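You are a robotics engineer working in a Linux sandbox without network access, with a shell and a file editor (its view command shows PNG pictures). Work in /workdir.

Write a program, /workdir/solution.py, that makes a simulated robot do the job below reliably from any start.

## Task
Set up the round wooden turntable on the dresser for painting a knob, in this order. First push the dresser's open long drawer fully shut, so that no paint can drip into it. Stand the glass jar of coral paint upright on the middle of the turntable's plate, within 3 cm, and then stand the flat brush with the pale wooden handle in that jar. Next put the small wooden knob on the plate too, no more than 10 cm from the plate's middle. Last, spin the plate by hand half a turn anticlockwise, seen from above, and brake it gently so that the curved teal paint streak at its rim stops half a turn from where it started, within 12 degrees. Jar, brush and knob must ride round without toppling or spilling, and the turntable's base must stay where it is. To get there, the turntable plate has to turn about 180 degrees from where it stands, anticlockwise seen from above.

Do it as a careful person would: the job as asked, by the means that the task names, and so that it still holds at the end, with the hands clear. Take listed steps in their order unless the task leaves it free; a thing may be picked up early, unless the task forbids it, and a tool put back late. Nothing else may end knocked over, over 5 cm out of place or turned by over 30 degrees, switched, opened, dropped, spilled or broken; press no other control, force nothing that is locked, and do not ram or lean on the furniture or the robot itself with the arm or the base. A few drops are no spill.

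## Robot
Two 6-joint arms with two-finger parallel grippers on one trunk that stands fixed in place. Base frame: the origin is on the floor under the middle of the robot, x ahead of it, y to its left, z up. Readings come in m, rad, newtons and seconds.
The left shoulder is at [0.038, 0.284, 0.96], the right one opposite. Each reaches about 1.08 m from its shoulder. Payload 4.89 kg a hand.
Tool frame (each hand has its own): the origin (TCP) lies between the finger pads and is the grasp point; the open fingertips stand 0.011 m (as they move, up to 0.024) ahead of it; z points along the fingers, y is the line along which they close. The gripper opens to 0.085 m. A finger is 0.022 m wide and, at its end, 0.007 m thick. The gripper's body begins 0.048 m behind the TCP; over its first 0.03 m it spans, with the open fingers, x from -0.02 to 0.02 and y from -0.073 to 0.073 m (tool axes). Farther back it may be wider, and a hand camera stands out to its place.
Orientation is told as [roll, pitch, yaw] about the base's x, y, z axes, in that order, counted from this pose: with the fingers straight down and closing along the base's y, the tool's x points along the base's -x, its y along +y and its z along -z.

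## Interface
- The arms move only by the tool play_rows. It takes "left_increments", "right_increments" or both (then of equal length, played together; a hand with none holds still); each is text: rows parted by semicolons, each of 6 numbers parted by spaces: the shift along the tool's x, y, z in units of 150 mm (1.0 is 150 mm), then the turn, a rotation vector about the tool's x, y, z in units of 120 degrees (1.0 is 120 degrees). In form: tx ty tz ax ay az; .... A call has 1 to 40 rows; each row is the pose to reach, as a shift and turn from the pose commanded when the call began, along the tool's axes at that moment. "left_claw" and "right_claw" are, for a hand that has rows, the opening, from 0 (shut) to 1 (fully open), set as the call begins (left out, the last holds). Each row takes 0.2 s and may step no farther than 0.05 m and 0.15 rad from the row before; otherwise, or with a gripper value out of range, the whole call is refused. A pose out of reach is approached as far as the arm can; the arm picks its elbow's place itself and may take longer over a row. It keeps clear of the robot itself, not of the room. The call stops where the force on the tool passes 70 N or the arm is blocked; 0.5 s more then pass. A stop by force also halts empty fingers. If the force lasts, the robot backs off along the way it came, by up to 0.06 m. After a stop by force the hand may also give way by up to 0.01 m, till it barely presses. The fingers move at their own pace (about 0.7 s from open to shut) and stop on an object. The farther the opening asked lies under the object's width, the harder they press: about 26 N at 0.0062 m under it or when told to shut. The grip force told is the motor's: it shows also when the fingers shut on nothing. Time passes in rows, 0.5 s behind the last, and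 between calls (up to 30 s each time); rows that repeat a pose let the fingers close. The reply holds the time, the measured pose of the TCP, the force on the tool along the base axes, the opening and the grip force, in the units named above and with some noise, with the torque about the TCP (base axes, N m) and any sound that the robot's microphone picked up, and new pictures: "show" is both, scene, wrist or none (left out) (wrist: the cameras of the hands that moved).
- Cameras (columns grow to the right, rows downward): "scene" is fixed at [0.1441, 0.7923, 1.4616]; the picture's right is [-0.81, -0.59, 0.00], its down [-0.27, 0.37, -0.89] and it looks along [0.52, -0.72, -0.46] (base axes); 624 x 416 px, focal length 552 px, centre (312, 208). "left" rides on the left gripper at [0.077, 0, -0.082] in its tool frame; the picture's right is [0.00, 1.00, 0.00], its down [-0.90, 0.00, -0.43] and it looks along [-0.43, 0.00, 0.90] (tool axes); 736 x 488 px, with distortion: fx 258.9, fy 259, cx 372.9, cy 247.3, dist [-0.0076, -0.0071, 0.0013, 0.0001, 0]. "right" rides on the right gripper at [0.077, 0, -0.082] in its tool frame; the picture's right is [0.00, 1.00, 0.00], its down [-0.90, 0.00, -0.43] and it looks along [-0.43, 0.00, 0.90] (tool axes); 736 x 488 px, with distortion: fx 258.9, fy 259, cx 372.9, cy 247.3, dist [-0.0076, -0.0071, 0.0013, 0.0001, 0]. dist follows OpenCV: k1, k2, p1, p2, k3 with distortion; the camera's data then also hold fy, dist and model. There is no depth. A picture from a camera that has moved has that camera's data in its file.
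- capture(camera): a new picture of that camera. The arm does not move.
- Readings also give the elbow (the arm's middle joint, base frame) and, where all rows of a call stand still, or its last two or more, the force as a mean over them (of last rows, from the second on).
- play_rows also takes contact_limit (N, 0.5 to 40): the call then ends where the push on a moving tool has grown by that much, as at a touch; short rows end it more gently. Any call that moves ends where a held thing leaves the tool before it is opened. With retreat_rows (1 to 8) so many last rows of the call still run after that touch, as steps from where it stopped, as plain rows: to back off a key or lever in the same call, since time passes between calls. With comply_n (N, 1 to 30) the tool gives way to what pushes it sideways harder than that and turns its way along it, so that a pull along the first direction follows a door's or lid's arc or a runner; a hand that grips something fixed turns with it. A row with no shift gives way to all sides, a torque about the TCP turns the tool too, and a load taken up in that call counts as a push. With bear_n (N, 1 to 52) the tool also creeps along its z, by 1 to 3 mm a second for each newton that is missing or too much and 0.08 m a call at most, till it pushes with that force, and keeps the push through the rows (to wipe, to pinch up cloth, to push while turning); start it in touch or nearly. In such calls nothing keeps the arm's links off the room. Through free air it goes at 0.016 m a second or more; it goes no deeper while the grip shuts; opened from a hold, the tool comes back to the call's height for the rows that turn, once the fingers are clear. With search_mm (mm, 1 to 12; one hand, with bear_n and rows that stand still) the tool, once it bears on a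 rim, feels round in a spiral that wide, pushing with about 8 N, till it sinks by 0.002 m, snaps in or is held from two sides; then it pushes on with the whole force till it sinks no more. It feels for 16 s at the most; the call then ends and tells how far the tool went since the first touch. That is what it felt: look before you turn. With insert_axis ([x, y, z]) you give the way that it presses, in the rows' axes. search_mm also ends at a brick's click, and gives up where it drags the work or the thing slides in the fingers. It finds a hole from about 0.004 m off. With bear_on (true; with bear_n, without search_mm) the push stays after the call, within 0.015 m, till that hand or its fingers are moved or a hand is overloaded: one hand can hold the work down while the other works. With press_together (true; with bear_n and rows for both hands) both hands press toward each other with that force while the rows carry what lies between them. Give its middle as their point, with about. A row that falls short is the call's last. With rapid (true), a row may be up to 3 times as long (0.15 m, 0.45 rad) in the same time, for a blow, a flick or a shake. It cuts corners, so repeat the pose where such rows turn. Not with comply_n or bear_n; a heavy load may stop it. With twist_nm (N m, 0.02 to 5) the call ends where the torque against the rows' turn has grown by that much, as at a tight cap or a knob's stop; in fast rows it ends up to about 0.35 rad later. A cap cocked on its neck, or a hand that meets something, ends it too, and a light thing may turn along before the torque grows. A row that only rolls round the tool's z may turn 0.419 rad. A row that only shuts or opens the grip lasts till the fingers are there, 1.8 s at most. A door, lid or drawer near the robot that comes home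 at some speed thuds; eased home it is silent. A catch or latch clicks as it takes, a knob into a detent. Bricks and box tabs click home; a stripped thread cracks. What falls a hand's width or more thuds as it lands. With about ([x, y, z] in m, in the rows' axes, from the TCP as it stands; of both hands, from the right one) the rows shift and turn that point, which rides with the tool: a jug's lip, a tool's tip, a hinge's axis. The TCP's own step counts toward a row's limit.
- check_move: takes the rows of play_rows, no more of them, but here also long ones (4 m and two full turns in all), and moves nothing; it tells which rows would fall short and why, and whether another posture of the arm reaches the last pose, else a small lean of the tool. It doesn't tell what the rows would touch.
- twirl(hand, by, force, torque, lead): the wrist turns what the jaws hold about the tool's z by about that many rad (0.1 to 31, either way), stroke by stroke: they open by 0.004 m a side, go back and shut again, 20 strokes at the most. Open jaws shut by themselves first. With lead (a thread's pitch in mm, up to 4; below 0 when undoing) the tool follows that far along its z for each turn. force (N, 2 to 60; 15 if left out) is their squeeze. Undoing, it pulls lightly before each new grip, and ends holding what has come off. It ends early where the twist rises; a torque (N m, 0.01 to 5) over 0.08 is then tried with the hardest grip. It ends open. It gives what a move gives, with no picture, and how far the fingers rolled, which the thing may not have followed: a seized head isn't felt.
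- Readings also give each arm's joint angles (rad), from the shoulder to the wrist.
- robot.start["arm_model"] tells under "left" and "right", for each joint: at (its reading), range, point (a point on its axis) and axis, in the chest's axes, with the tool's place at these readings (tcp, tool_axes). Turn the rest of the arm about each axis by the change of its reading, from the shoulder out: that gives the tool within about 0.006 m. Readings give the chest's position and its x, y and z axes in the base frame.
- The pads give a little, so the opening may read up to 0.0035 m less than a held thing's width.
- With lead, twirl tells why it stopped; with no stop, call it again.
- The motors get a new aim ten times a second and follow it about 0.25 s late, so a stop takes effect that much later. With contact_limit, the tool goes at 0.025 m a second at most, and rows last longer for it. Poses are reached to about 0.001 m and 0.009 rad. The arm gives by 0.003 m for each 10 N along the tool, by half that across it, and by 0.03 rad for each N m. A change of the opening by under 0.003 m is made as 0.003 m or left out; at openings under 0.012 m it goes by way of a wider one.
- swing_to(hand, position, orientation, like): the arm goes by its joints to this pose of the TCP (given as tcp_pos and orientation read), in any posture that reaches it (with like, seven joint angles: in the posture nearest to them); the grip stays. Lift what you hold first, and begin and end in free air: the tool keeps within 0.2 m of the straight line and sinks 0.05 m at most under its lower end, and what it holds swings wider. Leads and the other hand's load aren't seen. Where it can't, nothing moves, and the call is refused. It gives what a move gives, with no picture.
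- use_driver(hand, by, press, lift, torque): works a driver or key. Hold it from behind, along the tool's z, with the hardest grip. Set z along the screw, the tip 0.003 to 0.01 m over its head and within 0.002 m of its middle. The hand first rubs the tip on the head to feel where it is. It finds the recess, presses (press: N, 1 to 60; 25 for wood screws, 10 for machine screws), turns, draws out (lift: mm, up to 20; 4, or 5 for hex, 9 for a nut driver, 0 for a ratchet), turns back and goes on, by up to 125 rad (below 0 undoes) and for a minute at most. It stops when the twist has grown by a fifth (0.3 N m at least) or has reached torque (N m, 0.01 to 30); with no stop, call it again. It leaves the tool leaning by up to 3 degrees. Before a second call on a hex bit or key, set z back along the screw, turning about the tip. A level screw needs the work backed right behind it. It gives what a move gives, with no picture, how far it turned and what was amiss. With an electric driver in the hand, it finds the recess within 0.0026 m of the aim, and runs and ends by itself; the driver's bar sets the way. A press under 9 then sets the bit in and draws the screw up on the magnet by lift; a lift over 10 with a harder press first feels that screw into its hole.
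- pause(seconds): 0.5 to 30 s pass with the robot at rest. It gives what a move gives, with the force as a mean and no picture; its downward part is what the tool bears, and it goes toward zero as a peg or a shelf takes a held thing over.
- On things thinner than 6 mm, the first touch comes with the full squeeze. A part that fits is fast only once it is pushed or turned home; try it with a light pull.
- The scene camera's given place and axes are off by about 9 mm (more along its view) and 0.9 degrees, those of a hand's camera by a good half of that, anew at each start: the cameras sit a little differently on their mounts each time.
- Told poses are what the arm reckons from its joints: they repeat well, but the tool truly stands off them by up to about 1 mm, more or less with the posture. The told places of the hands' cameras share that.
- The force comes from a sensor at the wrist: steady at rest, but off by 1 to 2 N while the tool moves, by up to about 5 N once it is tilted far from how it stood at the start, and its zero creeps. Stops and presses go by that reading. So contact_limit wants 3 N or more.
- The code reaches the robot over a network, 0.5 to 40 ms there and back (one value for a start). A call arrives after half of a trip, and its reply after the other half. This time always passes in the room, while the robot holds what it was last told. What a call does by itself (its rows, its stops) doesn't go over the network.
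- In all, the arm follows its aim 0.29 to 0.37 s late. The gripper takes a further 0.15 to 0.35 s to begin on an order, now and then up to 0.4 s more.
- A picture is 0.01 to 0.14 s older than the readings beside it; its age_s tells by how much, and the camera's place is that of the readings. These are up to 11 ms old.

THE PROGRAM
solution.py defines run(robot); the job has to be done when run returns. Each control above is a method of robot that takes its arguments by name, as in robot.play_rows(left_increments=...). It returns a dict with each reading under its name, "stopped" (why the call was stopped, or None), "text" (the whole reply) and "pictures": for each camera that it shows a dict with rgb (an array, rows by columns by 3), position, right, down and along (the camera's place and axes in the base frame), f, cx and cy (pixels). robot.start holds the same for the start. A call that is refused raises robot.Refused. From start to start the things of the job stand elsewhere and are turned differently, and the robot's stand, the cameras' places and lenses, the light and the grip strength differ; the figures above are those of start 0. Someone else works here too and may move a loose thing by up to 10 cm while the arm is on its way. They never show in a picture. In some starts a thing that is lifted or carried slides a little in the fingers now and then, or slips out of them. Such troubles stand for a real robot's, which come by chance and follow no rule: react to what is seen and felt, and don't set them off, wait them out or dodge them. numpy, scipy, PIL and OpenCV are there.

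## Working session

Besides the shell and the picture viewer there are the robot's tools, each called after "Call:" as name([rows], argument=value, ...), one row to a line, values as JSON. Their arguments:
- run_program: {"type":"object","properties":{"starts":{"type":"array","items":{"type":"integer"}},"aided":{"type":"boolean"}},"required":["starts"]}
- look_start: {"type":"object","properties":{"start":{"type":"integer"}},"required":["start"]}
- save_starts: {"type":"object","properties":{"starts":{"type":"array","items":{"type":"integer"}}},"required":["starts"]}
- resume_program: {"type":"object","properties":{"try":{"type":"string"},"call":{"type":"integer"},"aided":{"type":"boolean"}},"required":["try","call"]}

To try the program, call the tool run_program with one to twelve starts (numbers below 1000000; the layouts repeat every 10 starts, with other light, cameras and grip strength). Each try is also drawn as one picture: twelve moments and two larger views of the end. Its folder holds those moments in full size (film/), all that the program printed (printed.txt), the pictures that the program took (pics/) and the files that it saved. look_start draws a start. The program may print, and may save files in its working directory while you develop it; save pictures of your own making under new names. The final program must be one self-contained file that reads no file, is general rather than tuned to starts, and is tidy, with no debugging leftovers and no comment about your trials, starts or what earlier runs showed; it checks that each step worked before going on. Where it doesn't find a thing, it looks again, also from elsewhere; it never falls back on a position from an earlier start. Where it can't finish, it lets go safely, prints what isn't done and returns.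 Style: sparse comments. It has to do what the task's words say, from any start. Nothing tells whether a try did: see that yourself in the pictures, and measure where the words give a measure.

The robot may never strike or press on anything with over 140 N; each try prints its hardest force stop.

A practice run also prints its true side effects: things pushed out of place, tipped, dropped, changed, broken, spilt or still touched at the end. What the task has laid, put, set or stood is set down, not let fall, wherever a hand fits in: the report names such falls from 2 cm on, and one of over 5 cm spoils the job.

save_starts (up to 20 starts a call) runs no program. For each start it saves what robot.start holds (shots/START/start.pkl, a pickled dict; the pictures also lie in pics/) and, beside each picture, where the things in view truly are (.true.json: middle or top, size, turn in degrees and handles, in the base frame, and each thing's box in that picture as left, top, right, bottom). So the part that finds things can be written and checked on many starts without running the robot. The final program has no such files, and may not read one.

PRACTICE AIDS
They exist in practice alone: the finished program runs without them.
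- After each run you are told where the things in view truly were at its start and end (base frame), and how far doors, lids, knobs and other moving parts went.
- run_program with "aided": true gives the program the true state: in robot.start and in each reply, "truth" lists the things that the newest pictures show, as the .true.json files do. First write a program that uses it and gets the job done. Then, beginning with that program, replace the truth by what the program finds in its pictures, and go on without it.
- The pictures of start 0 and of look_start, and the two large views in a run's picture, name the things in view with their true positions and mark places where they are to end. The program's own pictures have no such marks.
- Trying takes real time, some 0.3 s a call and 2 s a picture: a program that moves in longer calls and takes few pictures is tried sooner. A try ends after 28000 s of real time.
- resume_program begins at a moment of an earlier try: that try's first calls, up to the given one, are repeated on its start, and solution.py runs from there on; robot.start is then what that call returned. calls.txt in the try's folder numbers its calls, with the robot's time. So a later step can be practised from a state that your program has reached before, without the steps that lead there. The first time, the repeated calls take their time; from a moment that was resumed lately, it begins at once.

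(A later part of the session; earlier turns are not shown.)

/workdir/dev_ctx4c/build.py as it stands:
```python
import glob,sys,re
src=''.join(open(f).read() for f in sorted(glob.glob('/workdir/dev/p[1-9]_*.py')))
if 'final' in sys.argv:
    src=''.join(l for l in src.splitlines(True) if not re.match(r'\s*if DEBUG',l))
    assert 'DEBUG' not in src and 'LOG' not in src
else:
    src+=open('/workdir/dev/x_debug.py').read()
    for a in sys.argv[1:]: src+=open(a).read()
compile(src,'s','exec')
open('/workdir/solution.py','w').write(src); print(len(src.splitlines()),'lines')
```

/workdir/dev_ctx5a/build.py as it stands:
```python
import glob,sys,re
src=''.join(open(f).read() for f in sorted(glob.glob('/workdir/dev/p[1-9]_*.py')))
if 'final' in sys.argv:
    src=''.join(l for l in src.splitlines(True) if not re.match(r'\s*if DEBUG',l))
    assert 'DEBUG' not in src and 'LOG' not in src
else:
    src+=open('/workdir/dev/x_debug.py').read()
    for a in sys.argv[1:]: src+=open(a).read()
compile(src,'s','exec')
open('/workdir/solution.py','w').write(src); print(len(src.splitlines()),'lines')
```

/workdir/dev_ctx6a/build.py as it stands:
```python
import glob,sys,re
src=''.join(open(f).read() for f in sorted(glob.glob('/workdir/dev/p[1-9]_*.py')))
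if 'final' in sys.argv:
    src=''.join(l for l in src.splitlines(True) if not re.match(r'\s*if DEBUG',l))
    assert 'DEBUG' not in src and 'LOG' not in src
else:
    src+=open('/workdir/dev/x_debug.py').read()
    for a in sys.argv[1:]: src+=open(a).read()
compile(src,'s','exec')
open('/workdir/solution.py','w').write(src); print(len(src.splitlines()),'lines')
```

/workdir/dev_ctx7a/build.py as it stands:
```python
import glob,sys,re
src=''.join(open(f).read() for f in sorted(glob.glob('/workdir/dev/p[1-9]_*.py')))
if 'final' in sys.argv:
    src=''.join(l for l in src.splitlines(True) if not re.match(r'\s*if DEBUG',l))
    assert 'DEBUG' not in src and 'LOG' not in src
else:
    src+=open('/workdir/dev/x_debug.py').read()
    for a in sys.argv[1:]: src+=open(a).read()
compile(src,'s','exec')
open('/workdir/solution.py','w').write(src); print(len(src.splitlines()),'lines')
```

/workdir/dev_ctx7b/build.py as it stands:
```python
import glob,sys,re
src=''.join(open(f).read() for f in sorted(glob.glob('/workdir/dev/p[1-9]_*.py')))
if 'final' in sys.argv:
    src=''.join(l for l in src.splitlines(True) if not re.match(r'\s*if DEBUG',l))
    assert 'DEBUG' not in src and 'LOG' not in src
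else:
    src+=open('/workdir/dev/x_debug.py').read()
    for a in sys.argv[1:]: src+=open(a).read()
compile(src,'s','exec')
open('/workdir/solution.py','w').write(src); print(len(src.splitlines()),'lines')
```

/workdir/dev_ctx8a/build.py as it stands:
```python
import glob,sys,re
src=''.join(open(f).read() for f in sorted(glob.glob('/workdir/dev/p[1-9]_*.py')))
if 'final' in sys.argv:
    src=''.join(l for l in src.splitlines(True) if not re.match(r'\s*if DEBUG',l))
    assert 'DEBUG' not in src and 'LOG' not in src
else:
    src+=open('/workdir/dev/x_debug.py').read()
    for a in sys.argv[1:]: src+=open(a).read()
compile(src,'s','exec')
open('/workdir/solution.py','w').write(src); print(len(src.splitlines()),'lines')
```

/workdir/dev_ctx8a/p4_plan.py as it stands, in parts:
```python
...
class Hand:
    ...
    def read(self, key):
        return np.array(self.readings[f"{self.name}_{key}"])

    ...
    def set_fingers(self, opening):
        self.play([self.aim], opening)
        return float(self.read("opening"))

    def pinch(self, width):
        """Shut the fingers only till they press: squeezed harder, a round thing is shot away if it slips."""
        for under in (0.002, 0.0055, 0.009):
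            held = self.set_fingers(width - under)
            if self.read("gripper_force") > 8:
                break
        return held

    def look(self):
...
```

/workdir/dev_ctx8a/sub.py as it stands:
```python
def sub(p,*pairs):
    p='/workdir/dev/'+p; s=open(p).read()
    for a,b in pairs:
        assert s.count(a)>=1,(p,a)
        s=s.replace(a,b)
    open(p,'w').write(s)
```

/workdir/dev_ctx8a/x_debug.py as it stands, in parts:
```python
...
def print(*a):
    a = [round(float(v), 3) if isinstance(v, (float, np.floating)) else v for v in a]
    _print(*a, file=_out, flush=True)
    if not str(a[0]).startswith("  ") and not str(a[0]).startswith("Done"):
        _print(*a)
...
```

Call:
resume_program(try="033_start409", call=79, aided=true)

```text
start 409: the program ran to its end; ended at 157 s after 14 calls; force stops 0; side effects: wooden knob is still touched; picture: runs/034_start409/film.png
truly, at the start (base frame, m): middle dresser drawer middle [0.688, 0.0, 0.544], slid to 0.1 (shut 0.0, open 0.3); mixing jar middle [0.805, 0.236, 0.948], turned -132.0 degrees; turntable top [0.71, 0.0, 0.941], turned -90.0 degrees; flat brush middle [0.768, -0.227, 0.913], turned -9.0 degrees; wooden knob middle [0.643, 0.463, 0.92], turned 59.0 degrees; turntable plate middle [0.71, 0.0, 0.933], turned to -0.0 degrees (shut 0.0, open 360.0)
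truly, at the end (base frame, m): middle dresser drawer middle [0.788, 0.0, 0.544], slid to -0.0 (shut 0.0, open 0.3); mixing jar middle [0.715, -0.003, 0.984], turned -150.0 degrees; turntable top [0.71, 0.0, 0.941], turned -90.0 degrees; flat brush middle [0.742, -0.027, 1.034], turned 139.0 degrees; wooden knob middle [0.643, 0.463, 0.932], turned 59.0 degrees; turntable plate middle [0.71, 0.0, 0.933], turned to -0.1 degrees (shut 0.0, open 360.0); left top drawer pull middle [0.603, 0.22, 0.759], turned to 0.0 degrees (shut 0.0, open 100.0); left top dresser drawer middle [0.798, 0.22, 0.755], slid to 0.0 (shut 0.0, open 0.3)
truly, parts that move: middle dresser drawer slides from 0 (shut) to 300 (open) mm: 100 at the start, -0 to 100 on the way, -0 at the end; turntable plate turns from 0 (shut) to 360 (open) degrees: -0 at the start, -0.1 to -0 on the way, -0.1 at the end; left top drawer pull turns from 0 (shut) to 100 (open) degrees: 0 at the start, 0 to 0 on the way, 0 at the end; right top drawer pull turns from 0 (shut) to 100 (open) degrees: 0 at the start, 0 to 0 on the way, 0 at the end; left top dresser drawer slides from 0 (shut) to 300 (open) mm: 0 at the start, 0 to 0 on the way, 0 at the end; right top dresser drawer slides from 0 (shut) to 300 (open) mm: 0 at the start, 0 to 0 on the way, 0 at the end; left middle drawer pull turns from 0 (shut) to 100 (open) degrees: 0 at the start, 0 to 0 on the way, 0 at the end; right middle drawer pull turns from 0 (shut) to 100 (open) degrees: 0 at the start, 0 to 0 on the way, 0 at the end
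start [0.6432, 0.463, 0.9325] 0.0605 0.0 [0.2, 0.2, 0.4]  [{'centre': [0.643, 0.463, 0.92], 'yaw': 59.0, 'tilt': 0, 'foot_top_z': [0.905, 0.935]}]
pinch [0.6432, 0.463, 0.9327] 0.0328 33.3 [0.4, 0.3, 1.2]  [{'centre': [0.643, 0.463, 0.92], 'yaw': 59.0, 'tilt': 0, 'foot_top_z': [0.905, 0.936]}]
wait [0.6432, 0.4629, 0.9328] 0.0328 18.0 [0.3, 0.2, 0.7]  [{'centre': [0.643, 0.463, 0.92], 'yaw': 59.0, 'tilt': 0, 'foot_top_z': [0.905, 0.936]}]
lift [0.6432, 0.4629, 0.9362] 0.0335 7.0 [0.0, 0.1, 1.9] stopped in row 2 (left hand): the held thing left the tool; the commanded pose is now the measured one [{'centre': [0.643, 0.463, 0.92], 'yaw': 59.0, 'tilt': 0, 'foot_top_z': [0.905, 0.936]}]
lift [0.6431, 0.463, 0.9397] 0.0328 20.5 [0.3, 0.3, -0.1]  [{'centre': [0.643, 0.463, 0.924], 'yaw': 59.0, 'tilt': 0, 'foot_top_z': [0.908, 0.939]}]
lift [0.6433, 0.4628, 0.9444] 0.0324 33.2 [0.4, -0.2, -0.2]  [{'centre': [0.643, 0.462, 0.928], 'yaw': 59.0, 'tilt': 0, 'foot_top_z': [0.913, 0.943]}]
lift [0.6435, 0.4625, 0.9481] 0.0324 33.2 [-0.1, -0.3, -0.1]  [{'centre': [0.643, 0.463, 0.932], 'yaw': 59.0, 'tilt': 0, 'foot_top_z': [0.917, 0.947]}]
```

```bash
cd /workdir; grep -n "^KNOB" -A3 dev/p3_see.py | head -20; grep -n "def tip_ahead" -A4 dev/p*.py; cat > solution.py <<'E'
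import numpy as np
def run(robot):
    def row(dz=0.0, roll=0.0, claw=None):
        extra = {} if claw is None else {"left_claw": claw / 0.085}
        return robot.play_rows(left_increments=f"0 0 {-dz / 0.15} 0 0 {roll / 120}", **extra)
    for roll in (0, 6):
        row(roll=roll)
        for k in range(5):
            for asked in (0.031, 0.0295):
                out = [row(claw=asked)] + [robot.pause(seconds=0.5) for _ in range(5)]
                print(roll, out[0]["left_tcp_pos"][2], asked, [(r["left_opening"], r["left_gripper_force"]) for r in out])
                row(claw=0.045)
            row(dz=0.002)
        row(dz=-0.010)
E
```

```text
7:KNOB_TIPPED = deg(72)
8-BRUSH_HALF, BRUSH_THICK = 0.107, 0.016
9-
10-
--
26:KNOB = [(round_shape((0.007, 0.012), (0.0168, 0.0205), (0.0168, 0.022), (0.0143, 0.0272), (0.006, 0.0297)), "tan"),
27-        (round_shape((0.010, 0), (0.010, 0.002), (0.0065, 0.007), count=16), "tan")]
28-BRUSH = [(flat_shape((-0.107, .004, .003), (-0.097, .010, .005), (-0.055, .013, .007), (-0.008, .0105, .006)), "tan"),
29-         (flat_shape((-0.007, .0105, .006), (0.019, .017, .007)), "tan"),
--
35:KNOB_ATTITUDES = [(0, 0), (0, math.pi), *((deg(a), KNOB_TIPPED) for a in range(0, 360, 30))]
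36-
37-
38-def resting(name, R, spot):
dev/p2_cam.py:8:def tip_ahead(opening):
dev/p2_cam.py-9-    return 0.024 - 0.013 * (max(opening, 0) / 0.085) ** 2.7
dev/p2_cam.py-10-
dev/p2_cam.py-11-
dev/p2_cam.py-12-class Grid:
```

Call:
resume_program(try="033_start409", call=79)

```text
start 409: the program ran to its end; ended at 315 s after 154 calls; force stops 0; side effects: none; picture: runs/035_start409/film.png
truly, at the start (base frame, m): middle dresser drawer middle [0.688, 0.0, 0.544], slid to 0.1 (shut 0.0, open 0.3); mixing jar middle [0.805, 0.236, 0.948], turned -132.0 degrees; turntable top [0.71, 0.0, 0.941], turned -90.0 degrees; flat brush middle [0.768, -0.227, 0.913], turned -9.0 degrees; wooden knob middle [0.643, 0.463, 0.92], turned 59.0 degrees; turntable plate middle [0.71, 0.0, 0.933], turned to -0.0 degrees (shut 0.0, open 360.0)
truly, at the end (base frame, m): middle dresser drawer middle [0.788, 0.0, 0.544], slid to -0.0 (shut 0.0, open 0.3); mixing jar middle [0.715, -0.003, 0.984], turned -150.0 degrees; turntable top [0.71, 0.0, 0.941], turned -90.0 degrees; flat brush middle [0.742, -0.027, 1.034], turned 139.0 degrees; wooden knob middle [0.643, 0.463, 0.92], turned 59.0 degrees; turntable plate middle [0.71, 0.0, 0.933], turned to -0.1 degrees (shut 0.0, open 360.0); left top drawer pull middle [0.603, 0.22, 0.759], turned to 0.0 degrees (shut 0.0, open 100.0); left top dresser drawer middle [0.798, 0.22, 0.755], slid to 0.0 (shut 0.0, open 0.3)
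truly, parts that move: middle dresser drawer slides from 0 (shut) to 300 (open) mm: 100 at the start, -0 to 100 on the way, -0 at the end; turntable plate turns from 0 (shut) to 360 (open) degrees: -0 at the start, -0.1 to -0 on the way, -0.1 at the end; left top drawer pull turns from 0 (shut) to 100 (open) degrees: 0 at the start, 0 to 0 on the way, 0 at the end; left top dresser drawer slides from 0 (shut) to 300 (open) mm: 0 at the start, 0 to 0 on the way, 0 at the end
0 0.9326 0.031 [(0.0328, 17.9), (0.0363, 1.4), (0.0324, 32.8), (0.0335, 6.0), (0.0324, 32.3), (0.0335, 15.6)]
0 0.9325 0.0295 [(0.0328, 19.2), (0.0328, 18.7), (0.0328, 19.5), (0.0328, 19.0), (0.0328, 19.2), (0.0328, 19.2)]
0 0.9346 0.031 [(0.0328, 18.5), (0.0413, 0.1), (0.0328, 18.5), (0.0398, 1.4), (0.0328, 22.4), (0.0335, 15.2)]
0 0.9346 0.0295 [(0.0328, 19.5), (0.0328, 19.8), (0.0328, 19.4), (0.0328, 19.6), (0.0328, 19.5), (0.0328, 20.0)]
0 0.9367 0.031 [(0.0328, 29.6), (0.0328, 32.9), (0.0328, 32.9), (0.0328, 32.7), (0.0328, 32.8), (0.0328, 32.8)]
0 0.9369 0.0295 [(0.0328, 19.0), (0.0328, 18.9), (0.0328, 18.7), (0.0328, 19.0), (0.0328, 18.6), (0.0328, 18.5)]
0 0.9389 0.031 [(0.0328, 17.7), (0.0328, 17.5), (0.0328, 18.3), (0.0328, 17.6), (0.0328, 18.6), (0.0328, 17.6)]
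0 0.9391 0.0295 [(0.0328, 18.9), (0.0328, 19.3), (0.0328, 19.1), (0.0328, 19.0), (0.0328, 19.4), (0.0328, 18.8)]
0 0.9403 0.031 [(0.0328, 19.3), (0.0328, 18.7), (0.0328, 18.9), (0.0328, 19.0), (0.0328, 18.7), (0.0328, 18.4)]
0 0.9404 0.0295 [(0.0328, 19.2), (0.0328, 20.1), (0.0328, 19.4), (0.0328, 18.7), (0.0328, 19.9), (0.0328, 19.0)]
6 0.9329 0.031 [(0.0331, 19.6), (0.0331, 19.5), (0.0331, 19.4), (0.0331, 19.5), (0.0331, 19.8), (0.0331, 19.8)]
6 0.933 0.0295 [(0.0331, 20.5), (0.0331, 19.7), (0.0331, 19.5), (0.0331, 20.0), (0.0331, 20.2), (0.0331, 20.3)]
6 0.9346 0.031 [(0.0331, 19.3), (0.0331, 19.5), (0.0331, 19.9), (0.0331, 19.6), (0.0331, 19.6), (0.0331, 19.7)]
6 0.9348 0.0295 [(0.0331, 19.6), (0.0331, 20.0), (0.0331, 19.7), (0.0331, 19.4), (0.0331, 19.7), (0.0331, 19.3)]
6 0.9368 0.031 [(0.0331, 18.4), (0.0331, 18.8), (0.0331, 19.1), (0.0331, 18.5), (0.0331, 18.4), (0.0331, 18.8)]
6 0.937 0.0295 [(0.0331, 18.9), (0.0331, 19.3), (0.0331, 19.3), (0.0331, 19.5), (0.0331, 19.4), (0.0331, 19.6)]
6 0.9382 0.031 [(0.0331, 19.1), (0.0331, 19.6), (0.0331, 19.4), (0.0331, 19.6), (0.0331, 19.7), (0.0331, 19.1)]
6 0.9383 0.0295 [(0.0331, 19.9), (0.0331, 19.6), (0.0331, 19.1), (0.0331, 19.7), (0.0331, 19.3), (0.0331, 19.7)]
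6 0.9406 0.031 [(0.0331, 19.1), (0.0331, 20.1), (0.0331, 19.6), (0.0331, 19.6), (0.0331, 19.9), (0.0331, 19.9)]
6 0.9408 0.0295 [(0.0331, 19.8), (0.0331, 20.0), (0.0331, 20.0), (0.0331, 19.7), (0.0331, 19.7), (0.0331, 19.7)]
```

```bash
cd /workdir/dev; python3 - <<'E'
from sub import sub
sub('p4_plan.py',
('''        """Shut the fingers only till they press: squeezed harder, a round thing is shot away if it slips."""
        for under in (0.002, 0.0055, 0.009):
            held = self.set_fingers(width - under)
            if self.read("gripper_force") > 8:
                break
        return held
''','''        """Shut the fingers only till they press steadily: squeezed hard, a round thing shoots off if it slips."""
        for asked in width - 0.0035 * np.arange(1, 4):
            held = self.set_fingers(float(asked))
            if held > asked + 0.0025:
                break
        return held
'''))
E
grep -n "def pinch" -A8 p4_plan.py; python3 mk_knob.py 1 0.0295 0
```

```text
243:    def pinch(self, width):
244-        """Shut the fingers only till they press steadily: squeezed hard, a round thing shoots off if it slips."""
245-        for asked in width - 0.0035 * np.arange(1, 4):
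246-            held = self.set_fingers(float(asked))
247-            if held > asked + 0.0025:
248-                break
249-        return held
250-
251-    def look(self):
```

Call:
resume_program(try="025_start104563", call=82, aided=true)

```text
start 104563: the program ran to its end; ended at 251 s after 55 calls; force stops 0; side effects: wooden knob tipped; picture: runs/036_start104563/film.png
truly, at the start (base frame, m): middle dresser drawer middle [0.738, 0.0, 0.544], slid to 0.1 (shut 0.0, open 0.3); mixing jar middle [0.833, 0.479, 0.948], turned 74.0 degrees; turntable top [0.76, 0.0, 0.941], turned -90.0 degrees; flat brush middle [0.812, -0.23, 0.913], turned 0.0 degrees; wooden knob middle [0.755, 0.226, 0.92], turned 65.0 degrees; turntable plate middle [0.76, 0.0, 0.933], turned to -0.0 degrees (shut 0.0, open 360.0)
truly, at the end (base frame, m): middle dresser drawer middle [0.838, 0.0, 0.544], slid to -0.0 (shut 0.0, open 0.3); mixing jar middle [0.761, 0.001, 0.984], turned 39.0 degrees; turntable top [0.76, 0.0, 0.941], turned -90.0 degrees; flat brush middle [0.791, 0.022, 1.034], turned -144.0 degrees; wooden knob middle [0.794, 0.291, 0.92], turned 178.0 degrees; turntable plate middle [0.76, 0.0, 0.933], turned to 0.5 degrees (shut 0.0, open 360.0); left top dresser drawer middle [0.848, 0.22, 0.755], slid to 0.0 (shut 0.0, open 0.3); left top drawer pull middle [0.653, 0.22, 0.759], turned to 0.0 degrees (shut 0.0, open 100.0); left middle drawer pull middle [0.653, 0.224, 0.549], turned to 0.0 degrees (shut 0.0, open 100.0)
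truly, parts that move: middle dresser drawer slides from 0 (shut) to 300 (open) mm: 100 at the start, -0 to 100 on the way, -0 at the end; turntable plate turns from 0 (shut) to 360 (open) degrees: -0 at the start, -0 to 0.5 on the way, 0.5 at the end; left top drawer pull turns from 0 (shut) to 100 (open) degrees: 0 at the start, 0 to 0 on the way, 0 at the end; left top dresser drawer slides from 0 (shut) to 300 (open) mm: 0 at the start, 0 to 0 on the way, 0 at the end; left middle drawer pull turns from 0 (shut) to 100 (open) degrees: 0 at the start, 0 to 0 on the way, 0 at the end
lift 5 w 0.0328 f 17.2 -> 0.0297 0.1 stopped in row 7 (left hand): the held thing left the tool;  [0.755 0.226 0.96 ] [([0.806, 0.301, 0.925], 135)]
[([0.794, 0.291, 0.92], 180)]
```

```bash
cd /workdir/dev; python3 build.py final; cd ..; grep -c DEBUG solution.py; awk 'length>120' solution.py | wc -l; python3 -m pyflakes solution.py 2>&1 | head; cp solution.py solution_final_037.py; rm -rf dev_ctx8b; cp -r dev dev_ctx8b
```

```text
1874 lines
0
0
python3.13: No module named pyflakes
```

Call:
run_program(starts=[430,431,432,433,434,435,436,437,438,439,449,459])

```text
start 430: the program ran to its end; ended at 238 s after 128 calls; force stops 0; side effects: none; picture: runs/037_start430/film.png
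truly, at the start (base frame, m): middle dresser drawer middle [0.688, 0.0, 0.544], slid to 0.1 (shut 0.0, open 0.3); mixing jar middle [1.026, 0.295, 0.948], turned 147.0 degrees; turntable top [0.71, 0.0, 0.941], turned -90.0 degrees; flat brush middle [0.97, -0.151, 0.913], turned -37.0 degrees; wooden knob middle [0.769, 0.457, 0.92], turned -159.0 degrees; turntable plate middle [0.71, 0.0, 0.933], turned to -0.0 degrees (shut 0.0, open 360.0)
truly, at the end (base frame, m): middle dresser drawer middle [0.788, 0.0, 0.544], slid to -0.0 (shut 0.0, open 0.3); mixing jar middle [0.708, -0.002, 0.984], turned -61.0 degrees; turntable top [0.71, 0.0, 0.941], turned 88.0 degrees; flat brush middle [0.673, -0.014, 1.034], turned 19.0 degrees; wooden knob middle [0.684, -0.076, 0.956], turned -90.0 degrees; turntable plate middle [0.71, 0.0, 0.933], turned to 178.3 degrees (shut 0.0, open 360.0)
truly, parts that move: middle dresser drawer slides from 0 (shut) to 300 (open) mm: 100 at the start, -0 to 100 on the way, -0 at the end; turntable plate turns from 0 (shut) to 360 (open) degrees: -0 at the start, -0 to 178.6 on the way, 178.3 at the end; left top drawer pull turns from 0 (shut) to 100 (open) degrees: 0 at the start, 0 to 0 on the way, 0 at the end; right top drawer pull turns from 0 (shut) to 100 (open) degrees: 0 at the start, 0 to 0 on the way, 0 at the end; left top dresser drawer slides from 0 (shut) to 300 (open) mm: 0 at the start, 0 to 0 on the way, 0 at the end; right top dresser drawer slides from 0 (shut) to 300 (open) mm: 0 at the start, 0 to 0 on the way, 0 at the end; right middle drawer pull turns from 0 (shut) to 100 (open) degrees: 0 at the start, 0 to 0 on the way, 0 at the end
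Done: look over the dresser
Done: shut the drawer
Done: stand the jar on the plate
Done: stand the brush in the jar
Done: put the knob on the plate
Done: spin the plate half a turn
Done: see that jar, brush and knob still stand

start 431: the program ran to its end; ended at 280 s after 138 calls; force stops 0; side effects: none; picture: runs/037_start431/film.png
truly, at the start (base frame, m): middle dresser drawer middle [0.688, -0.05, 0.544], slid to 0.1 (shut 0.0, open 0.3); mixing jar middle [0.947, 0.307, 0.948], turned 175.0 degrees; turntable top [0.71, -0.05, 0.941], turned -90.0 degrees; flat brush middle [0.902, -0.049, 0.913], turned -71.0 degrees; wooden knob middle [0.887, 0.108, 0.92], turned -32.0 degrees; turntable plate middle [0.71, -0.05, 0.933], turned to -0.0 degrees (shut 0.0, open 360.0)
truly, at the end (base frame, m): middle dresser drawer middle [0.788, -0.05, 0.544], slid to -0.0 (shut 0.0, open 0.3); mixing jar middle [0.71, -0.051, 0.984], turned -35.0 degrees; turntable top [0.71, -0.05, 0.941], turned 90.0 degrees; flat brush middle [0.677, -0.037, 1.034], turned -24.0 degrees; wooden knob middle [0.687, -0.126, 0.956], turned 59.0 degrees; turntable plate middle [0.71, -0.05, 0.933], turned to 179.9 degrees (shut 0.0, open 360.0)
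truly, parts that move: middle dresser drawer slides from 0 (shut) to 300 (open) mm: 100 at the start, -0 to 100 on the way, -0 at the end; turntable plate turns from 0 (shut) to 360 (open) degrees: -0 at the start, -0.7 to 179.9 on the way, 179.9 at the end; left top drawer pull turns from 0 (shut) to 100 (open) degrees: 0 at the start, 0 to 0 on the way, 0 at the end; right top drawer pull turns from 0 (shut) to 100 (open) degrees: 0 at the start, 0 to 0 on the way, 0 at the end; left top dresser drawer slides from 0 (shut) to 300 (open) mm: 0 at the start, 0 to 0 on the way, 0 at the end; right top dresser drawer slides from 0 (shut) to 300 (open) mm: 0 at the start, 0 to 0 on the way, 0 at the end; left middle drawer pull turns from 0 (shut) to 100 (open) degrees: 0 at the start, 0 to 0 on the way, 0 at the end; right middle drawer pull turns from 0 (shut) to 100 (open) degrees: 0 at the start, 0 to 0 on the way, 0 at the end
Done: look over the dresser
Done: shut the drawer
Done: stand the jar on the plate
Done: stand the brush in the jar
Done: put the knob on the plate
Done: spin the plate half a turn
Done: see that jar, brush and knob still stand

start 432: the program ran to its end; ended at 240 s after 124 calls; force stops 0; side effects: none; picture: runs/037_start432/film.png
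truly, at the start (base frame, m): middle dresser drawer middle [0.738, 0.0, 0.544], slid to 0.1 (shut 0.0, open 0.3); mixing jar middle [0.871, 0.457, 0.948], turned -95.0 degrees; turntable top [0.76, 0.0, 0.941], turned -90.0 degrees; flat brush middle [0.87, -0.179, 0.913], turned -16.0 degrees; wooden knob middle [0.684, 0.327, 0.92], turned -23.0 degrees; turntable plate middle [0.76, 0.0, 0.933], turned to -0.0 degrees (shut 0.0, open 360.0)
truly, at the end (base frame, m): middle dresser drawer middle [0.838, 0.0, 0.544], slid to -0.0 (shut 0.0, open 0.3); mixing jar middle [0.759, 0.0, 0.984], turned 50.0 degrees; turntable top [0.76, 0.0, 0.941], turned 89.0 degrees; flat brush middle [0.73, -0.022, 1.035], turned 35.0 degrees; wooden knob middle [0.76, -0.08, 0.956], turned 87.0 degrees; turntable plate middle [0.76, 0.0, 0.933], turned to 179.0 degrees (shut 0.0, open 360.0)
truly, parts that move: middle dresser drawer slides from 0 (shut) to 300 (open) mm: 100 at the start, -0 to 100 on the way, -0 at the end; turntable plate turns from 0 (shut) to 360 (open) degrees: -0 at the start, -0.1 to 179.1 on the way, 179 at the end; left top drawer pull turns from 0 (shut) to 100 (open) degrees: 0 at the start, 0 to 0 on the way, 0 at the end; right top drawer pull turns from 0 (shut) to 100 (open) degrees: 0 at the start, 0 to 0 on the way, 0 at the end; left top dresser drawer slides from 0 (shut) to 300 (open) mm: 0 at the start, 0 to 0 on the way, 0 at the end; right top dresser drawer slides from 0 (shut) to 300 (open) mm: 0 at the start, 0 to 0 on the way, 0 at the end; left middle drawer pull turns from 0 (shut) to 100 (open) degrees: 0 at the start, 0 to 0 on the way, 0 at the end; right middle drawer pull turns from 0 (shut) to 100 (open) degrees: 0 at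 the start, 0 to 0 on the way, 0 at the end
Done: look over the dresser
Done: shut the drawer
Done: stand the jar on the plate
Done: stand the brush in the jar
Done: put the knob on the plate
Done: spin the plate half a turn
Done: see that jar, brush and knob still stand

start 433: the program ran to its end; ended at 244 s after 127 calls; force stops 0; side effects: none; picture: runs/037_start433/film.png
truly, at the start (base frame, m): middle dresser drawer middle [0.738, 0.0, 0.544], slid to 0.1 (shut 0.0, open 0.3); mixing jar middle [0.833, 0.479, 0.948], turned 74.0 degrees; turntable top [0.76, 0.0, 0.941], turned -90.0 degrees; flat brush middle [0.812, -0.23, 0.913], turned 0.0 degrees; wooden knob middle [0.755, 0.226, 0.92], turned 65.0 degrees; turntable plate middle [0.76, 0.0, 0.933], turned to -0.0 degrees (shut 0.0, open 360.0)
truly, at the end (base frame, m): middle dresser drawer middle [0.838, 0.0, 0.544], slid to -0.0 (shut 0.0, open 0.3); mixing jar middle [0.757, -0.002, 0.984], turned -138.0 degrees; turntable top [0.76, 0.0, 0.941], turned 91.0 degrees; flat brush middle [0.729, -0.025, 1.034], turned 39.0 degrees; wooden knob middle [0.762, -0.08, 0.956], turned -173.0 degrees; turntable plate middle [0.76, 0.0, 0.933], turned to 181.5 degrees (shut 0.0, open 360.0)
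truly, parts that move: middle dresser drawer slides from 0 (shut) to 300 (open) mm: 100 at the start, -0 to 100 on the way, -0 at the end; turntable plate turns from 0 (shut) to 360 (open) degrees: -0 at the start, -0.1 to 181.9 on the way, 181.5 at the end; left top drawer pull turns from 0 (shut) to 100 (open) degrees: 0 at the start, 0 to 0 on the way, 0 at the end; right top drawer pull turns from 0 (shut) to 100 (open) degrees: 0 at the start, 0 to 0 on the way, 0 at the end; left top dresser drawer slides from 0 (shut) to 300 (open) mm: 0 at the start, 0 to 0 on the way, 0 at the end; right top dresser drawer slides from 0 (shut) to 300 (open) mm: 0 at the start, 0 to 0 on the way, 0 at the end; right middle drawer pull turns from 0 (shut) to 100 (open) degrees: 0 at the start, 0 to 0.1 on the way, 0 at the end; left middle drawer pull turns from 0 (shut) to 100 (open) degrees: 0 at the start, 0 to 0.1 on the way, 0 at the end
Done: look over the dresser
Done: shut the drawer
Done: stand the jar on the plate
Done: stand the brush in the jar
Done: put the knob on the plate
Done: spin the plate half a turn
Done: see that jar, brush and knob still stand

start 434: the program ran to its end; ended at 240 s after 125 calls; force stops 0; side effects: none; picture: runs/037_start434/film.png
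truly, at the start (base frame, m): middle dresser drawer middle [0.688, 0.05, 0.544], slid to 0.1 (shut 0.0, open 0.3); mixing jar middle [0.674, 0.35, 0.948], turned 131.0 degrees; turntable top [0.71, 0.05, 0.941], turned -90.0 degrees; flat brush middle [0.713, -0.146, 0.913], turned 0.0 degrees; wooden knob middle [0.745, 0.509, 0.92], turned -63.0 degrees; turntable plate middle [0.71, 0.05, 0.933], turned to -0.0 degrees (shut 0.0, open 360.0)
truly, at the end (base frame, m): middle dresser drawer middle [0.788, 0.05, 0.544], slid to -0.0 (shut 0.0, open 0.3); mixing jar middle [0.709, 0.05, 0.984], turned -73.0 degrees; turntable top [0.71, 0.05, 0.941], turned 90.0 degrees; flat brush middle [0.679, 0.07, 1.035], turned -36.0 degrees; wooden knob middle [0.686, -0.025, 0.956], turned 5.0 degrees; turntable plate middle [0.71, 0.05, 0.933], turned to 180.2 degrees (shut 0.0, open 360.0)
truly, parts that move: middle dresser drawer slides from 0 (shut) to 300 (open) mm: 100 at the start, -0 to 100 on the way, -0 at the end; turntable plate turns from 0 (shut) to 360 (open) degrees: -0 at the start, -0.1 to 180.2 on the way, 180.2 at the end; right top drawer pull turns from 0 (shut) to 100 (open) degrees: 0 at the start, 0 to 0 on the way, 0 at the end; left top drawer pull turns from 0 (shut) to 100 (open) degrees: 0 at the start, 0 to 0 on the way, 0 at the end; right top dresser drawer slides from 0 (shut) to 300 (open) mm: 0 at the start, 0 to 0 on the way, 0 at the end; left top dresser drawer slides from 0 (shut) to 300 (open) mm: 0 at the start, 0 to 0 on the way, 0 at the end; right middle drawer pull turns from 0 (shut) to 100 (open) degrees: 0 at the start, 0 to 0 on the way, 0 at the end; left middle drawer pull turns from 0 (shut) to 100 (open) degrees: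 0 at the start, 0 to 0 on the way, 0 at the end
Done: look over the dresser
Done: shut the drawer
Done: stand the jar on the plate
Done: stand the brush in the jar
Done: put the knob on the plate
Done: spin the plate half a turn
Done: see that jar, brush and knob still stand

start 435: the program ran to its end; ended at 266 s after 143 calls; force stops 0; side effects: none; picture: runs/037_start435/film.png
truly, at the start (base frame, m): middle dresser drawer middle [0.738, 0.0, 0.544], slid to 0.1 (shut 0.0, open 0.3); mixing jar middle [1.046, 0.356, 0.948], turned 51.0 degrees; turntable top [0.76, 0.0, 0.941], turned -90.0 degrees; flat brush middle [0.998, -0.147, 0.913], turned 163.0 degrees; wooden knob middle [0.764, 0.272, 0.92], turned 82.0 degrees; turntable plate middle [0.76, 0.0, 0.933], turned to -0.0 degrees (shut 0.0, open 360.0)
truly, at the end (base frame, m): middle dresser drawer middle [0.838, 0.0, 0.544], slid to -0.0 (shut 0.0, open 0.3); mixing jar middle [0.761, -0.002, 0.984], turned -163.0 degrees; turntable top [0.76, 0.0, 0.941], turned 89.0 degrees; flat brush middle [0.729, 0.015, 1.034], turned -27.0 degrees; wooden knob middle [0.734, -0.075, 0.956], turned 168.0 degrees; turntable plate middle [0.76, 0.0, 0.933], turned to 179.5 degrees (shut 0.0, open 360.0)
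truly, parts that move: middle dresser drawer slides from 0 (shut) to 300 (open) mm: 100 at the start, -0 to 100 on the way, -0 at the end; turntable plate turns from 0 (shut) to 360 (open) degrees: -0 at the start, -0 to 179.5 on the way, 179.5 at the end; right top drawer pull turns from 0 (shut) to 100 (open) degrees: 0 at the start, 0 to 0 on the way, 0 at the end; left top drawer pull turns from 0 (shut) to 100 (open) degrees: 0 at the start, 0 to 0 on the way, 0 at the end; right top dresser drawer slides from 0 (shut) to 300 (open) mm: 0 at the start, 0 to 0 on the way, 0 at the end; left top dresser drawer slides from 0 (shut) to 300 (open) mm: 0 at the start, 0 to 0 on the way, 0 at the end; right middle drawer pull turns from 0 (shut) to 100 (open) degrees: 0 at the start, 0 to 0.1 on the way, 0 at the end; bottom dresser drawer slides from 0 (shut) to 300 (open) mm: 0 at the start, 0 to 0 on the way, 0 at the end
Done: look over the dresser
Done: shut the drawer
Done: stand the jar on the plate
Done: stand the brush in the jar
Done: put the knob on the plate
Done: spin the plate half a turn
Done: see that jar, brush and knob still stand

start 436: the program ran to its end; ended at 259 s after 140 calls; force stops 0; side effects: none; picture: runs/037_start436/film.png
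truly, at the start (base frame, m): middle dresser drawer middle [0.638, 0.0, 0.544], slid to 0.1 (shut 0.0, open 0.3); mixing jar middle [0.803, 0.405, 0.948], turned 0.0 degrees; turntable top [0.66, 0.0, 0.941], turned -90.0 degrees; flat brush middle [0.836, -0.059, 0.913], turned -99.0 degrees; wooden knob middle [0.783, 0.316, 0.92], turned 74.0 degrees; turntable plate middle [0.66, 0.0, 0.933], turned to -0.0 degrees (shut 0.0, open 360.0)
truly, at the end (base frame, m): middle dresser drawer middle [0.738, 0.0, 0.544], slid to -0.0 (shut 0.0, open 0.3); mixing jar middle [0.656, 0.001, 0.984], turned 151.0 degrees; turntable top [0.66, 0.0, 0.941], turned 90.0 degrees; flat brush middle [0.628, -0.023, 1.034], turned 41.0 degrees; wooden knob middle [0.661, -0.077, 0.956], turned -175.0 degrees; turntable plate middle [0.66, 0.0, 0.933], turned to 179.9 degrees (shut 0.0, open 360.0)
truly, parts that move: middle dresser drawer slides from 0 (shut) to 300 (open) mm: 100 at the start, -0 to 100 on the way, -0 at the end; turntable plate turns from 0 (shut) to 360 (open) degrees: -0 at the start, -2.1 to 179.9 on the way, 179.9 at the end; right top drawer pull turns from 0 (shut) to 100 (open) degrees: 0 at the start, 0 to 0 on the way, 0 at the end; left top drawer pull turns from 0 (shut) to 100 (open) degrees: 0 at the start, 0 to 0 on the way, 0 at the end; right top dresser drawer slides from 0 (shut) to 300 (open) mm: 0 at the start, 0 to 0 on the way, 0 at the end; left top dresser drawer slides from 0 (shut) to 300 (open) mm: 0 at the start, 0 to 0 on the way, 0 at the end; right middle drawer pull turns from 0 (shut) to 100 (open) degrees: 0 at the start, 0 to 0 on the way, 0 at the end; left middle drawer pull turns from 0 (shut) to 100 (open) degrees: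 0 at the start, 0 to 0 on the way, 0 at the end
Done: look over the dresser
Done: shut the drawer
Done: stand the jar on the plate
Done: stand the brush in the jar
Done: put the knob on the plate
Done: spin the plate half a turn
Done: see that jar, brush and knob still stand

start 437: the program ran to its end; ended at 240 s after 126 calls; force stops 0; side effects: none; picture: runs/037_start437/film.png
truly, at the start (base frame, m): middle dresser drawer middle [0.638, 0.0, 0.544], slid to 0.1 (shut 0.0, open 0.3); mixing jar middle [0.973, 0.345, 0.948], turned 10.0 degrees; turntable top [0.66, 0.0, 0.941], turned -90.0 degrees; flat brush middle [0.825, -0.138, 0.913], turned 94.0 degrees; wooden knob middle [0.895, 0.436, 0.92], turned -37.0 degrees; turntable plate middle [0.66, 0.0, 0.933], turned to -0.0 degrees (shut 0.0, open 360.0)
truly, at the end (base frame, m): middle dresser drawer middle [0.738, 0.0, 0.544], slid to -0.0 (shut 0.0, open 0.3); mixing jar middle [0.659, 0.001, 0.984], turned 157.0 degrees; turntable top [0.66, 0.0, 0.941], turned 89.0 degrees; flat brush middle [0.623, -0.004, 1.034], turned 8.0 degrees; wooden knob middle [0.638, -0.076, 0.956], turned 33.0 degrees; turntable plate middle [0.66, 0.0, 0.933], turned to 179.3 degrees (shut 0.0, open 360.0)
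truly, parts that move: middle dresser drawer slides from 0 (shut) to 300 (open) mm: 100 at the start, -0 to 100 on the way, -0 at the end; turntable plate turns from 0 (shut) to 360 (open) degrees: -0 at the start, -0.1 to 179.4 on the way, 179.3 at the end; right top drawer pull turns from 0 (shut) to 100 (open) degrees: 0 at the start, 0 to 0 on the way, 0 at the end; left top drawer pull turns from 0 (shut) to 100 (open) degrees: 0 at the start, 0 to 0 on the way, 0 at the end; right top dresser drawer slides from 0 (shut) to 300 (open) mm: 0 at the start, 0 to 0 on the way, 0 at the end; left top dresser drawer slides from 0 (shut) to 300 (open) mm: 0 at the start, 0 to 0 on the way, 0 at the end; right middle drawer pull turns from 0 (shut) to 100 (open) degrees: 0 at the start, 0 to 0 on the way, 0 at the end; left middle drawer pull turns from 0 (shut) to 100 (open) degrees: 0 at the start, 0 to 0 on the way, 0 at the end
Done: look over the dresser
Done: shut the drawer
Done: stand the jar on the plate
Done: stand the brush in the jar
Done: put the knob on the plate
Done: spin the plate half a turn
Done: see that jar, brush and knob still stand

start 438: the program ran to its end; ended at 224 s after 123 calls; force stops 0; side effects: none; picture: runs/037_start438/film.png
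truly, at the start (base frame, m): middle dresser drawer middle [0.638, 0.0, 0.544], slid to 0.1 (shut 0.0, open 0.3); mixing jar middle [0.705, 0.398, 0.948], turned 122.0 degrees; turntable top [0.66, 0.0, 0.941], turned -90.0 degrees; flat brush middle [0.721, -0.185, 0.913], turned 174.0 degrees; wooden knob middle [0.61, 0.43, 0.92], turned 19.0 degrees; turntable plate middle [0.66, 0.0, 0.933], turned to -0.0 degrees (shut 0.0, open 360.0)
truly, at the end (base frame, m): middle dresser drawer middle [0.738, 0.0, 0.544], slid to -0.0 (shut 0.0, open 0.3); mixing jar middle [0.659, -0.001, 0.984], turned -88.0 degrees; turntable top [0.66, 0.0, 0.941], turned 91.0 degrees; flat brush middle [0.623, -0.011, 1.034], turned 15.0 degrees; wooden knob middle [0.64, -0.078, 0.956], turned 92.0 degrees; turntable plate middle [0.66, 0.0, 0.933], turned to 181.1 degrees (shut 0.0, open 360.0)
truly, parts that move: middle dresser drawer slides from 0 (shut) to 300 (open) mm: 100 at the start, -0 to 100 on the way, -0 at the end; turntable plate turns from 0 (shut) to 360 (open) degrees: -0 at the start, -1.3 to 181.1 on the way, 181.1 at the end; right top drawer pull turns from 0 (shut) to 100 (open) degrees: 0 at the start, 0 to 0 on the way, 0 at the end; left top drawer pull turns from 0 (shut) to 100 (open) degrees: 0 at the start, 0 to 0 on the way, 0 at the end; right top dresser drawer slides from 0 (shut) to 300 (open) mm: 0 at the start, 0 to 0 on the way, 0 at the end; left top dresser drawer slides from 0 (shut) to 300 (open) mm: 0 at the start, 0 to 0 on the way, 0 at the end; left middle drawer pull turns from 0 (shut) to 100 (open) degrees: 0 at the start, 0 to 0 on the way, 0 at the end; right middle drawer pull turns from 0 (shut) to 100 (open) degrees: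 0 at the start, 0 to 0 on the way, 0 at the end
Done: look over the dresser
Done: shut the drawer
Done: stand the jar on the plate
Done: stand the brush in the jar
Done: put the knob on the plate
Done: spin the plate half a turn
Done: see that jar, brush and knob still stand

start 439: the program ran to its end; ended at 236 s after 125 calls; force stops 0; side effects: none; picture: runs/037_start439/film.png
truly, at the start (base frame, m): middle dresser drawer middle [0.688, 0.0, 0.544], slid to 0.1 (shut 0.0, open 0.3); mixing jar middle [0.805, 0.236, 0.948], turned -132.0 degrees; turntable top [0.71, 0.0, 0.941], turned -90.0 degrees; flat brush middle [0.768, -0.227, 0.913], turned -9.0 degrees; wooden knob middle [0.643, 0.463, 0.92], turned 59.0 degrees; turntable plate middle [0.71, 0.0, 0.933], turned to -0.0 degrees (shut 0.0, open 360.0)
truly, at the end (base frame, m): middle dresser drawer middle [0.788, 0.0, 0.544], slid to -0.0 (shut 0.0, open 0.3); mixing jar middle [0.709, 0.0, 0.984], turned 25.0 degrees; turntable top [0.71, 0.0, 0.941], turned 89.0 degrees; flat brush middle [0.682, 0.023, 1.035], turned -40.0 degrees; wooden knob middle [0.685, -0.074, 0.956], turned 127.0 degrees; turntable plate middle [0.71, 0.0, 0.933], turned to 179.0 degrees (shut 0.0, open 360.0)
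truly, parts that move: middle dresser drawer slides from 0 (shut) to 300 (open) mm: 100 at the start, -0 to 100 on the way, -0 at the end; turntable plate turns from 0 (shut) to 360 (open) degrees: -0 at the start, -0.3 to 179 on the way, 179 at the end; left top drawer pull turns from 0 (shut) to 100 (open) degrees: 0 at the start, 0 to 0 on the way, 0 at the end; right top drawer pull turns from 0 (shut) to 100 (open) degrees: 0 at the start, 0 to 0 on the way, 0 at the end; left top dresser drawer slides from 0 (shut) to 300 (open) mm: 0 at the start, 0 to 0 on the way, 0 at the end; right top dresser drawer slides from 0 (shut) to 300 (open) mm: 0 at the start, 0 to 0 on the way, 0 at the end; right middle drawer pull turns from 0 (shut) to 100 (open) degrees: 0 at the start, 0 to 0 on the way, 0 at the end; left middle drawer pull turns from 0 (shut) to 100 (open) degrees: 0 at the start, 0 to 0 on the way, 0 at the end
Done: look over the dresser
Done: shut the drawer
Done: stand the jar on the plate
Done: stand the brush in the jar
Done: put the knob on the plate
Done: spin the plate half a turn
Done: see that jar, brush and knob still stand

start 449: the program ran to its end; ended at 235 s after 126 calls; force stops 0; side effects: none; picture: runs/037_start449/film.png
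truly, at the start (base frame, m): middle dresser drawer middle [0.688, 0.0, 0.544], slid to 0.1 (shut 0.0, open 0.3); mixing jar middle [0.805, 0.236, 0.948], turned -132.0 degrees; turntable top [0.71, 0.0, 0.941], turned -90.0 degrees; flat brush middle [0.768, -0.227, 0.913], turned -9.0 degrees; wooden knob middle [0.643, 0.463, 0.92], turned 59.0 degrees; turntable plate middle [0.71, 0.0, 0.933], turned to -0.0 degrees (shut 0.0, open 360.0)
truly, at the end (base frame, m): middle dresser drawer middle [0.788, 0.0, 0.544], slid to -0.0 (shut 0.0, open 0.3); mixing jar middle [0.707, -0.001, 0.984], turned 31.0 degrees; turntable top [0.71, 0.0, 0.941], turned 91.0 degrees; flat brush middle [0.678, 0.021, 1.034], turned -38.0 degrees; wooden knob middle [0.685, -0.079, 0.956], turned 129.0 degrees; turntable plate middle [0.71, 0.0, 0.933], turned to 181.5 degrees (shut 0.0, open 360.0)
truly, parts that move: middle dresser drawer slides from 0 (shut) to 300 (open) mm: 100 at the start, -0 to 100 on the way, -0 at the end; turntable plate turns from 0 (shut) to 360 (open) degrees: -0 at the start, -0 to 181.5 on the way, 181.5 at the end; left top drawer pull turns from 0 (shut) to 100 (open) degrees: 0 at the start, 0 to 0 on the way, 0 at the end; right top drawer pull turns from 0 (shut) to 100 (open) degrees: 0 at the start, 0 to 0 on the way, 0 at the end; left top dresser drawer slides from 0 (shut) to 300 (open) mm: 0 at the start, 0 to 0 on the way, 0 at the end; right top dresser drawer slides from 0 (shut) to 300 (open) mm: 0 at the start, 0 to 0 on the way, 0 at the end; right middle drawer pull turns from 0 (shut) to 100 (open) degrees: 0 at the start, 0 to 0 on the way, 0 at the end; left middle drawer pull turns from 0 (shut) to 100 (open) degrees: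 0 at the start, 0 to 0 on the way, 0 at the end
Done: look over the dresser
Done: shut the drawer
Done: stand the jar on the plate
Done: stand the brush in the jar
Done: put the knob on the plate
Done: spin the plate half a turn
Done: see that jar, brush and knob still stand

start 459: the program ran to its end; ended at 231 s after 128 calls; force stops 0; side effects: none; picture: runs/037_start459/film.png
truly, at the start (base frame, m): middle dresser drawer middle [0.688, 0.0, 0.544], slid to 0.1 (shut 0.0, open 0.3); mixing jar middle [0.805, 0.236, 0.948], turned -132.0 degrees; turntable top [0.71, 0.0, 0.941], turned -90.0 degrees; flat brush middle [0.768, -0.227, 0.913], turned -9.0 degrees; wooden knob middle [0.643, 0.463, 0.92], turned 59.0 degrees; turntable plate middle [0.71, 0.0, 0.933], turned to -0.0 degrees (shut 0.0, open 360.0); cotton rag middle [0.816, -0.361, 0.916], its own corners [[0.834, -0.351, 0.907], [0.922, -0.413, 0.906], [0.782, -0.476, 0.933], [0.71, -0.272, 0.908]], 52% lying open
truly, at the end (base frame, m): middle dresser drawer middle [0.788, 0.0, 0.544], slid to -0.0 (shut 0.0, open 0.3); mixing jar middle [0.71, -0.001, 0.984], turned 28.0 degrees; turntable top [0.71, 0.0, 0.941], turned 90.0 degrees; flat brush middle [0.682, 0.021, 1.034], turned -39.0 degrees; wooden knob middle [0.686, -0.075, 0.956], turned 127.0 degrees; turntable plate middle [0.71, 0.0, 0.933], turned to 179.7 degrees (shut 0.0, open 360.0)
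truly, parts that move: middle dresser drawer slides from 0 (shut) to 300 (open) mm: 100 at the start, -0 to 100 on the way, -0 at the end; turntable plate turns from 0 (shut) to 360 (open) degrees: -0 at the start, -0 to 179.8 on the way, 179.7 at the end; right top drawer pull turns from 0 (shut) to 100 (open) degrees: 0 at the start, 0 to 0 on the way, 0 at the end; left top drawer pull turns from 0 (shut) to 100 (open) degrees: 0 at the start, 0 to 0 on the way, 0 at the end; right top dresser drawer slides from 0 (shut) to 300 (open) mm: 0 at the start, 0 to 0 on the way, 0 at the end; left top dresser drawer slides from 0 (shut) to 300 (open) mm: 0 at the start, 0 to 0 on the way, 0 at the end; left middle drawer pull turns from 0 (shut) to 100 (open) degrees: 0 at the start, 0 to 0 on the way, 0 at the end; right middle drawer pull turns from 0 (shut) to 100 (open) degrees: 0 at the start, 0 to 0 on the way, 0 at the end
Done: look over the dresser
Done: shut the drawer
Done: stand the jar on the plate
Done: stand the brush in the jar
Done: put the knob on the plate
Done: spin the plate half a turn
Done: see that jar, brush and knob still stand
```

```bash
cd /workdir; cmp solution.py solution_final_037.py && echo same
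```

```text
same
```

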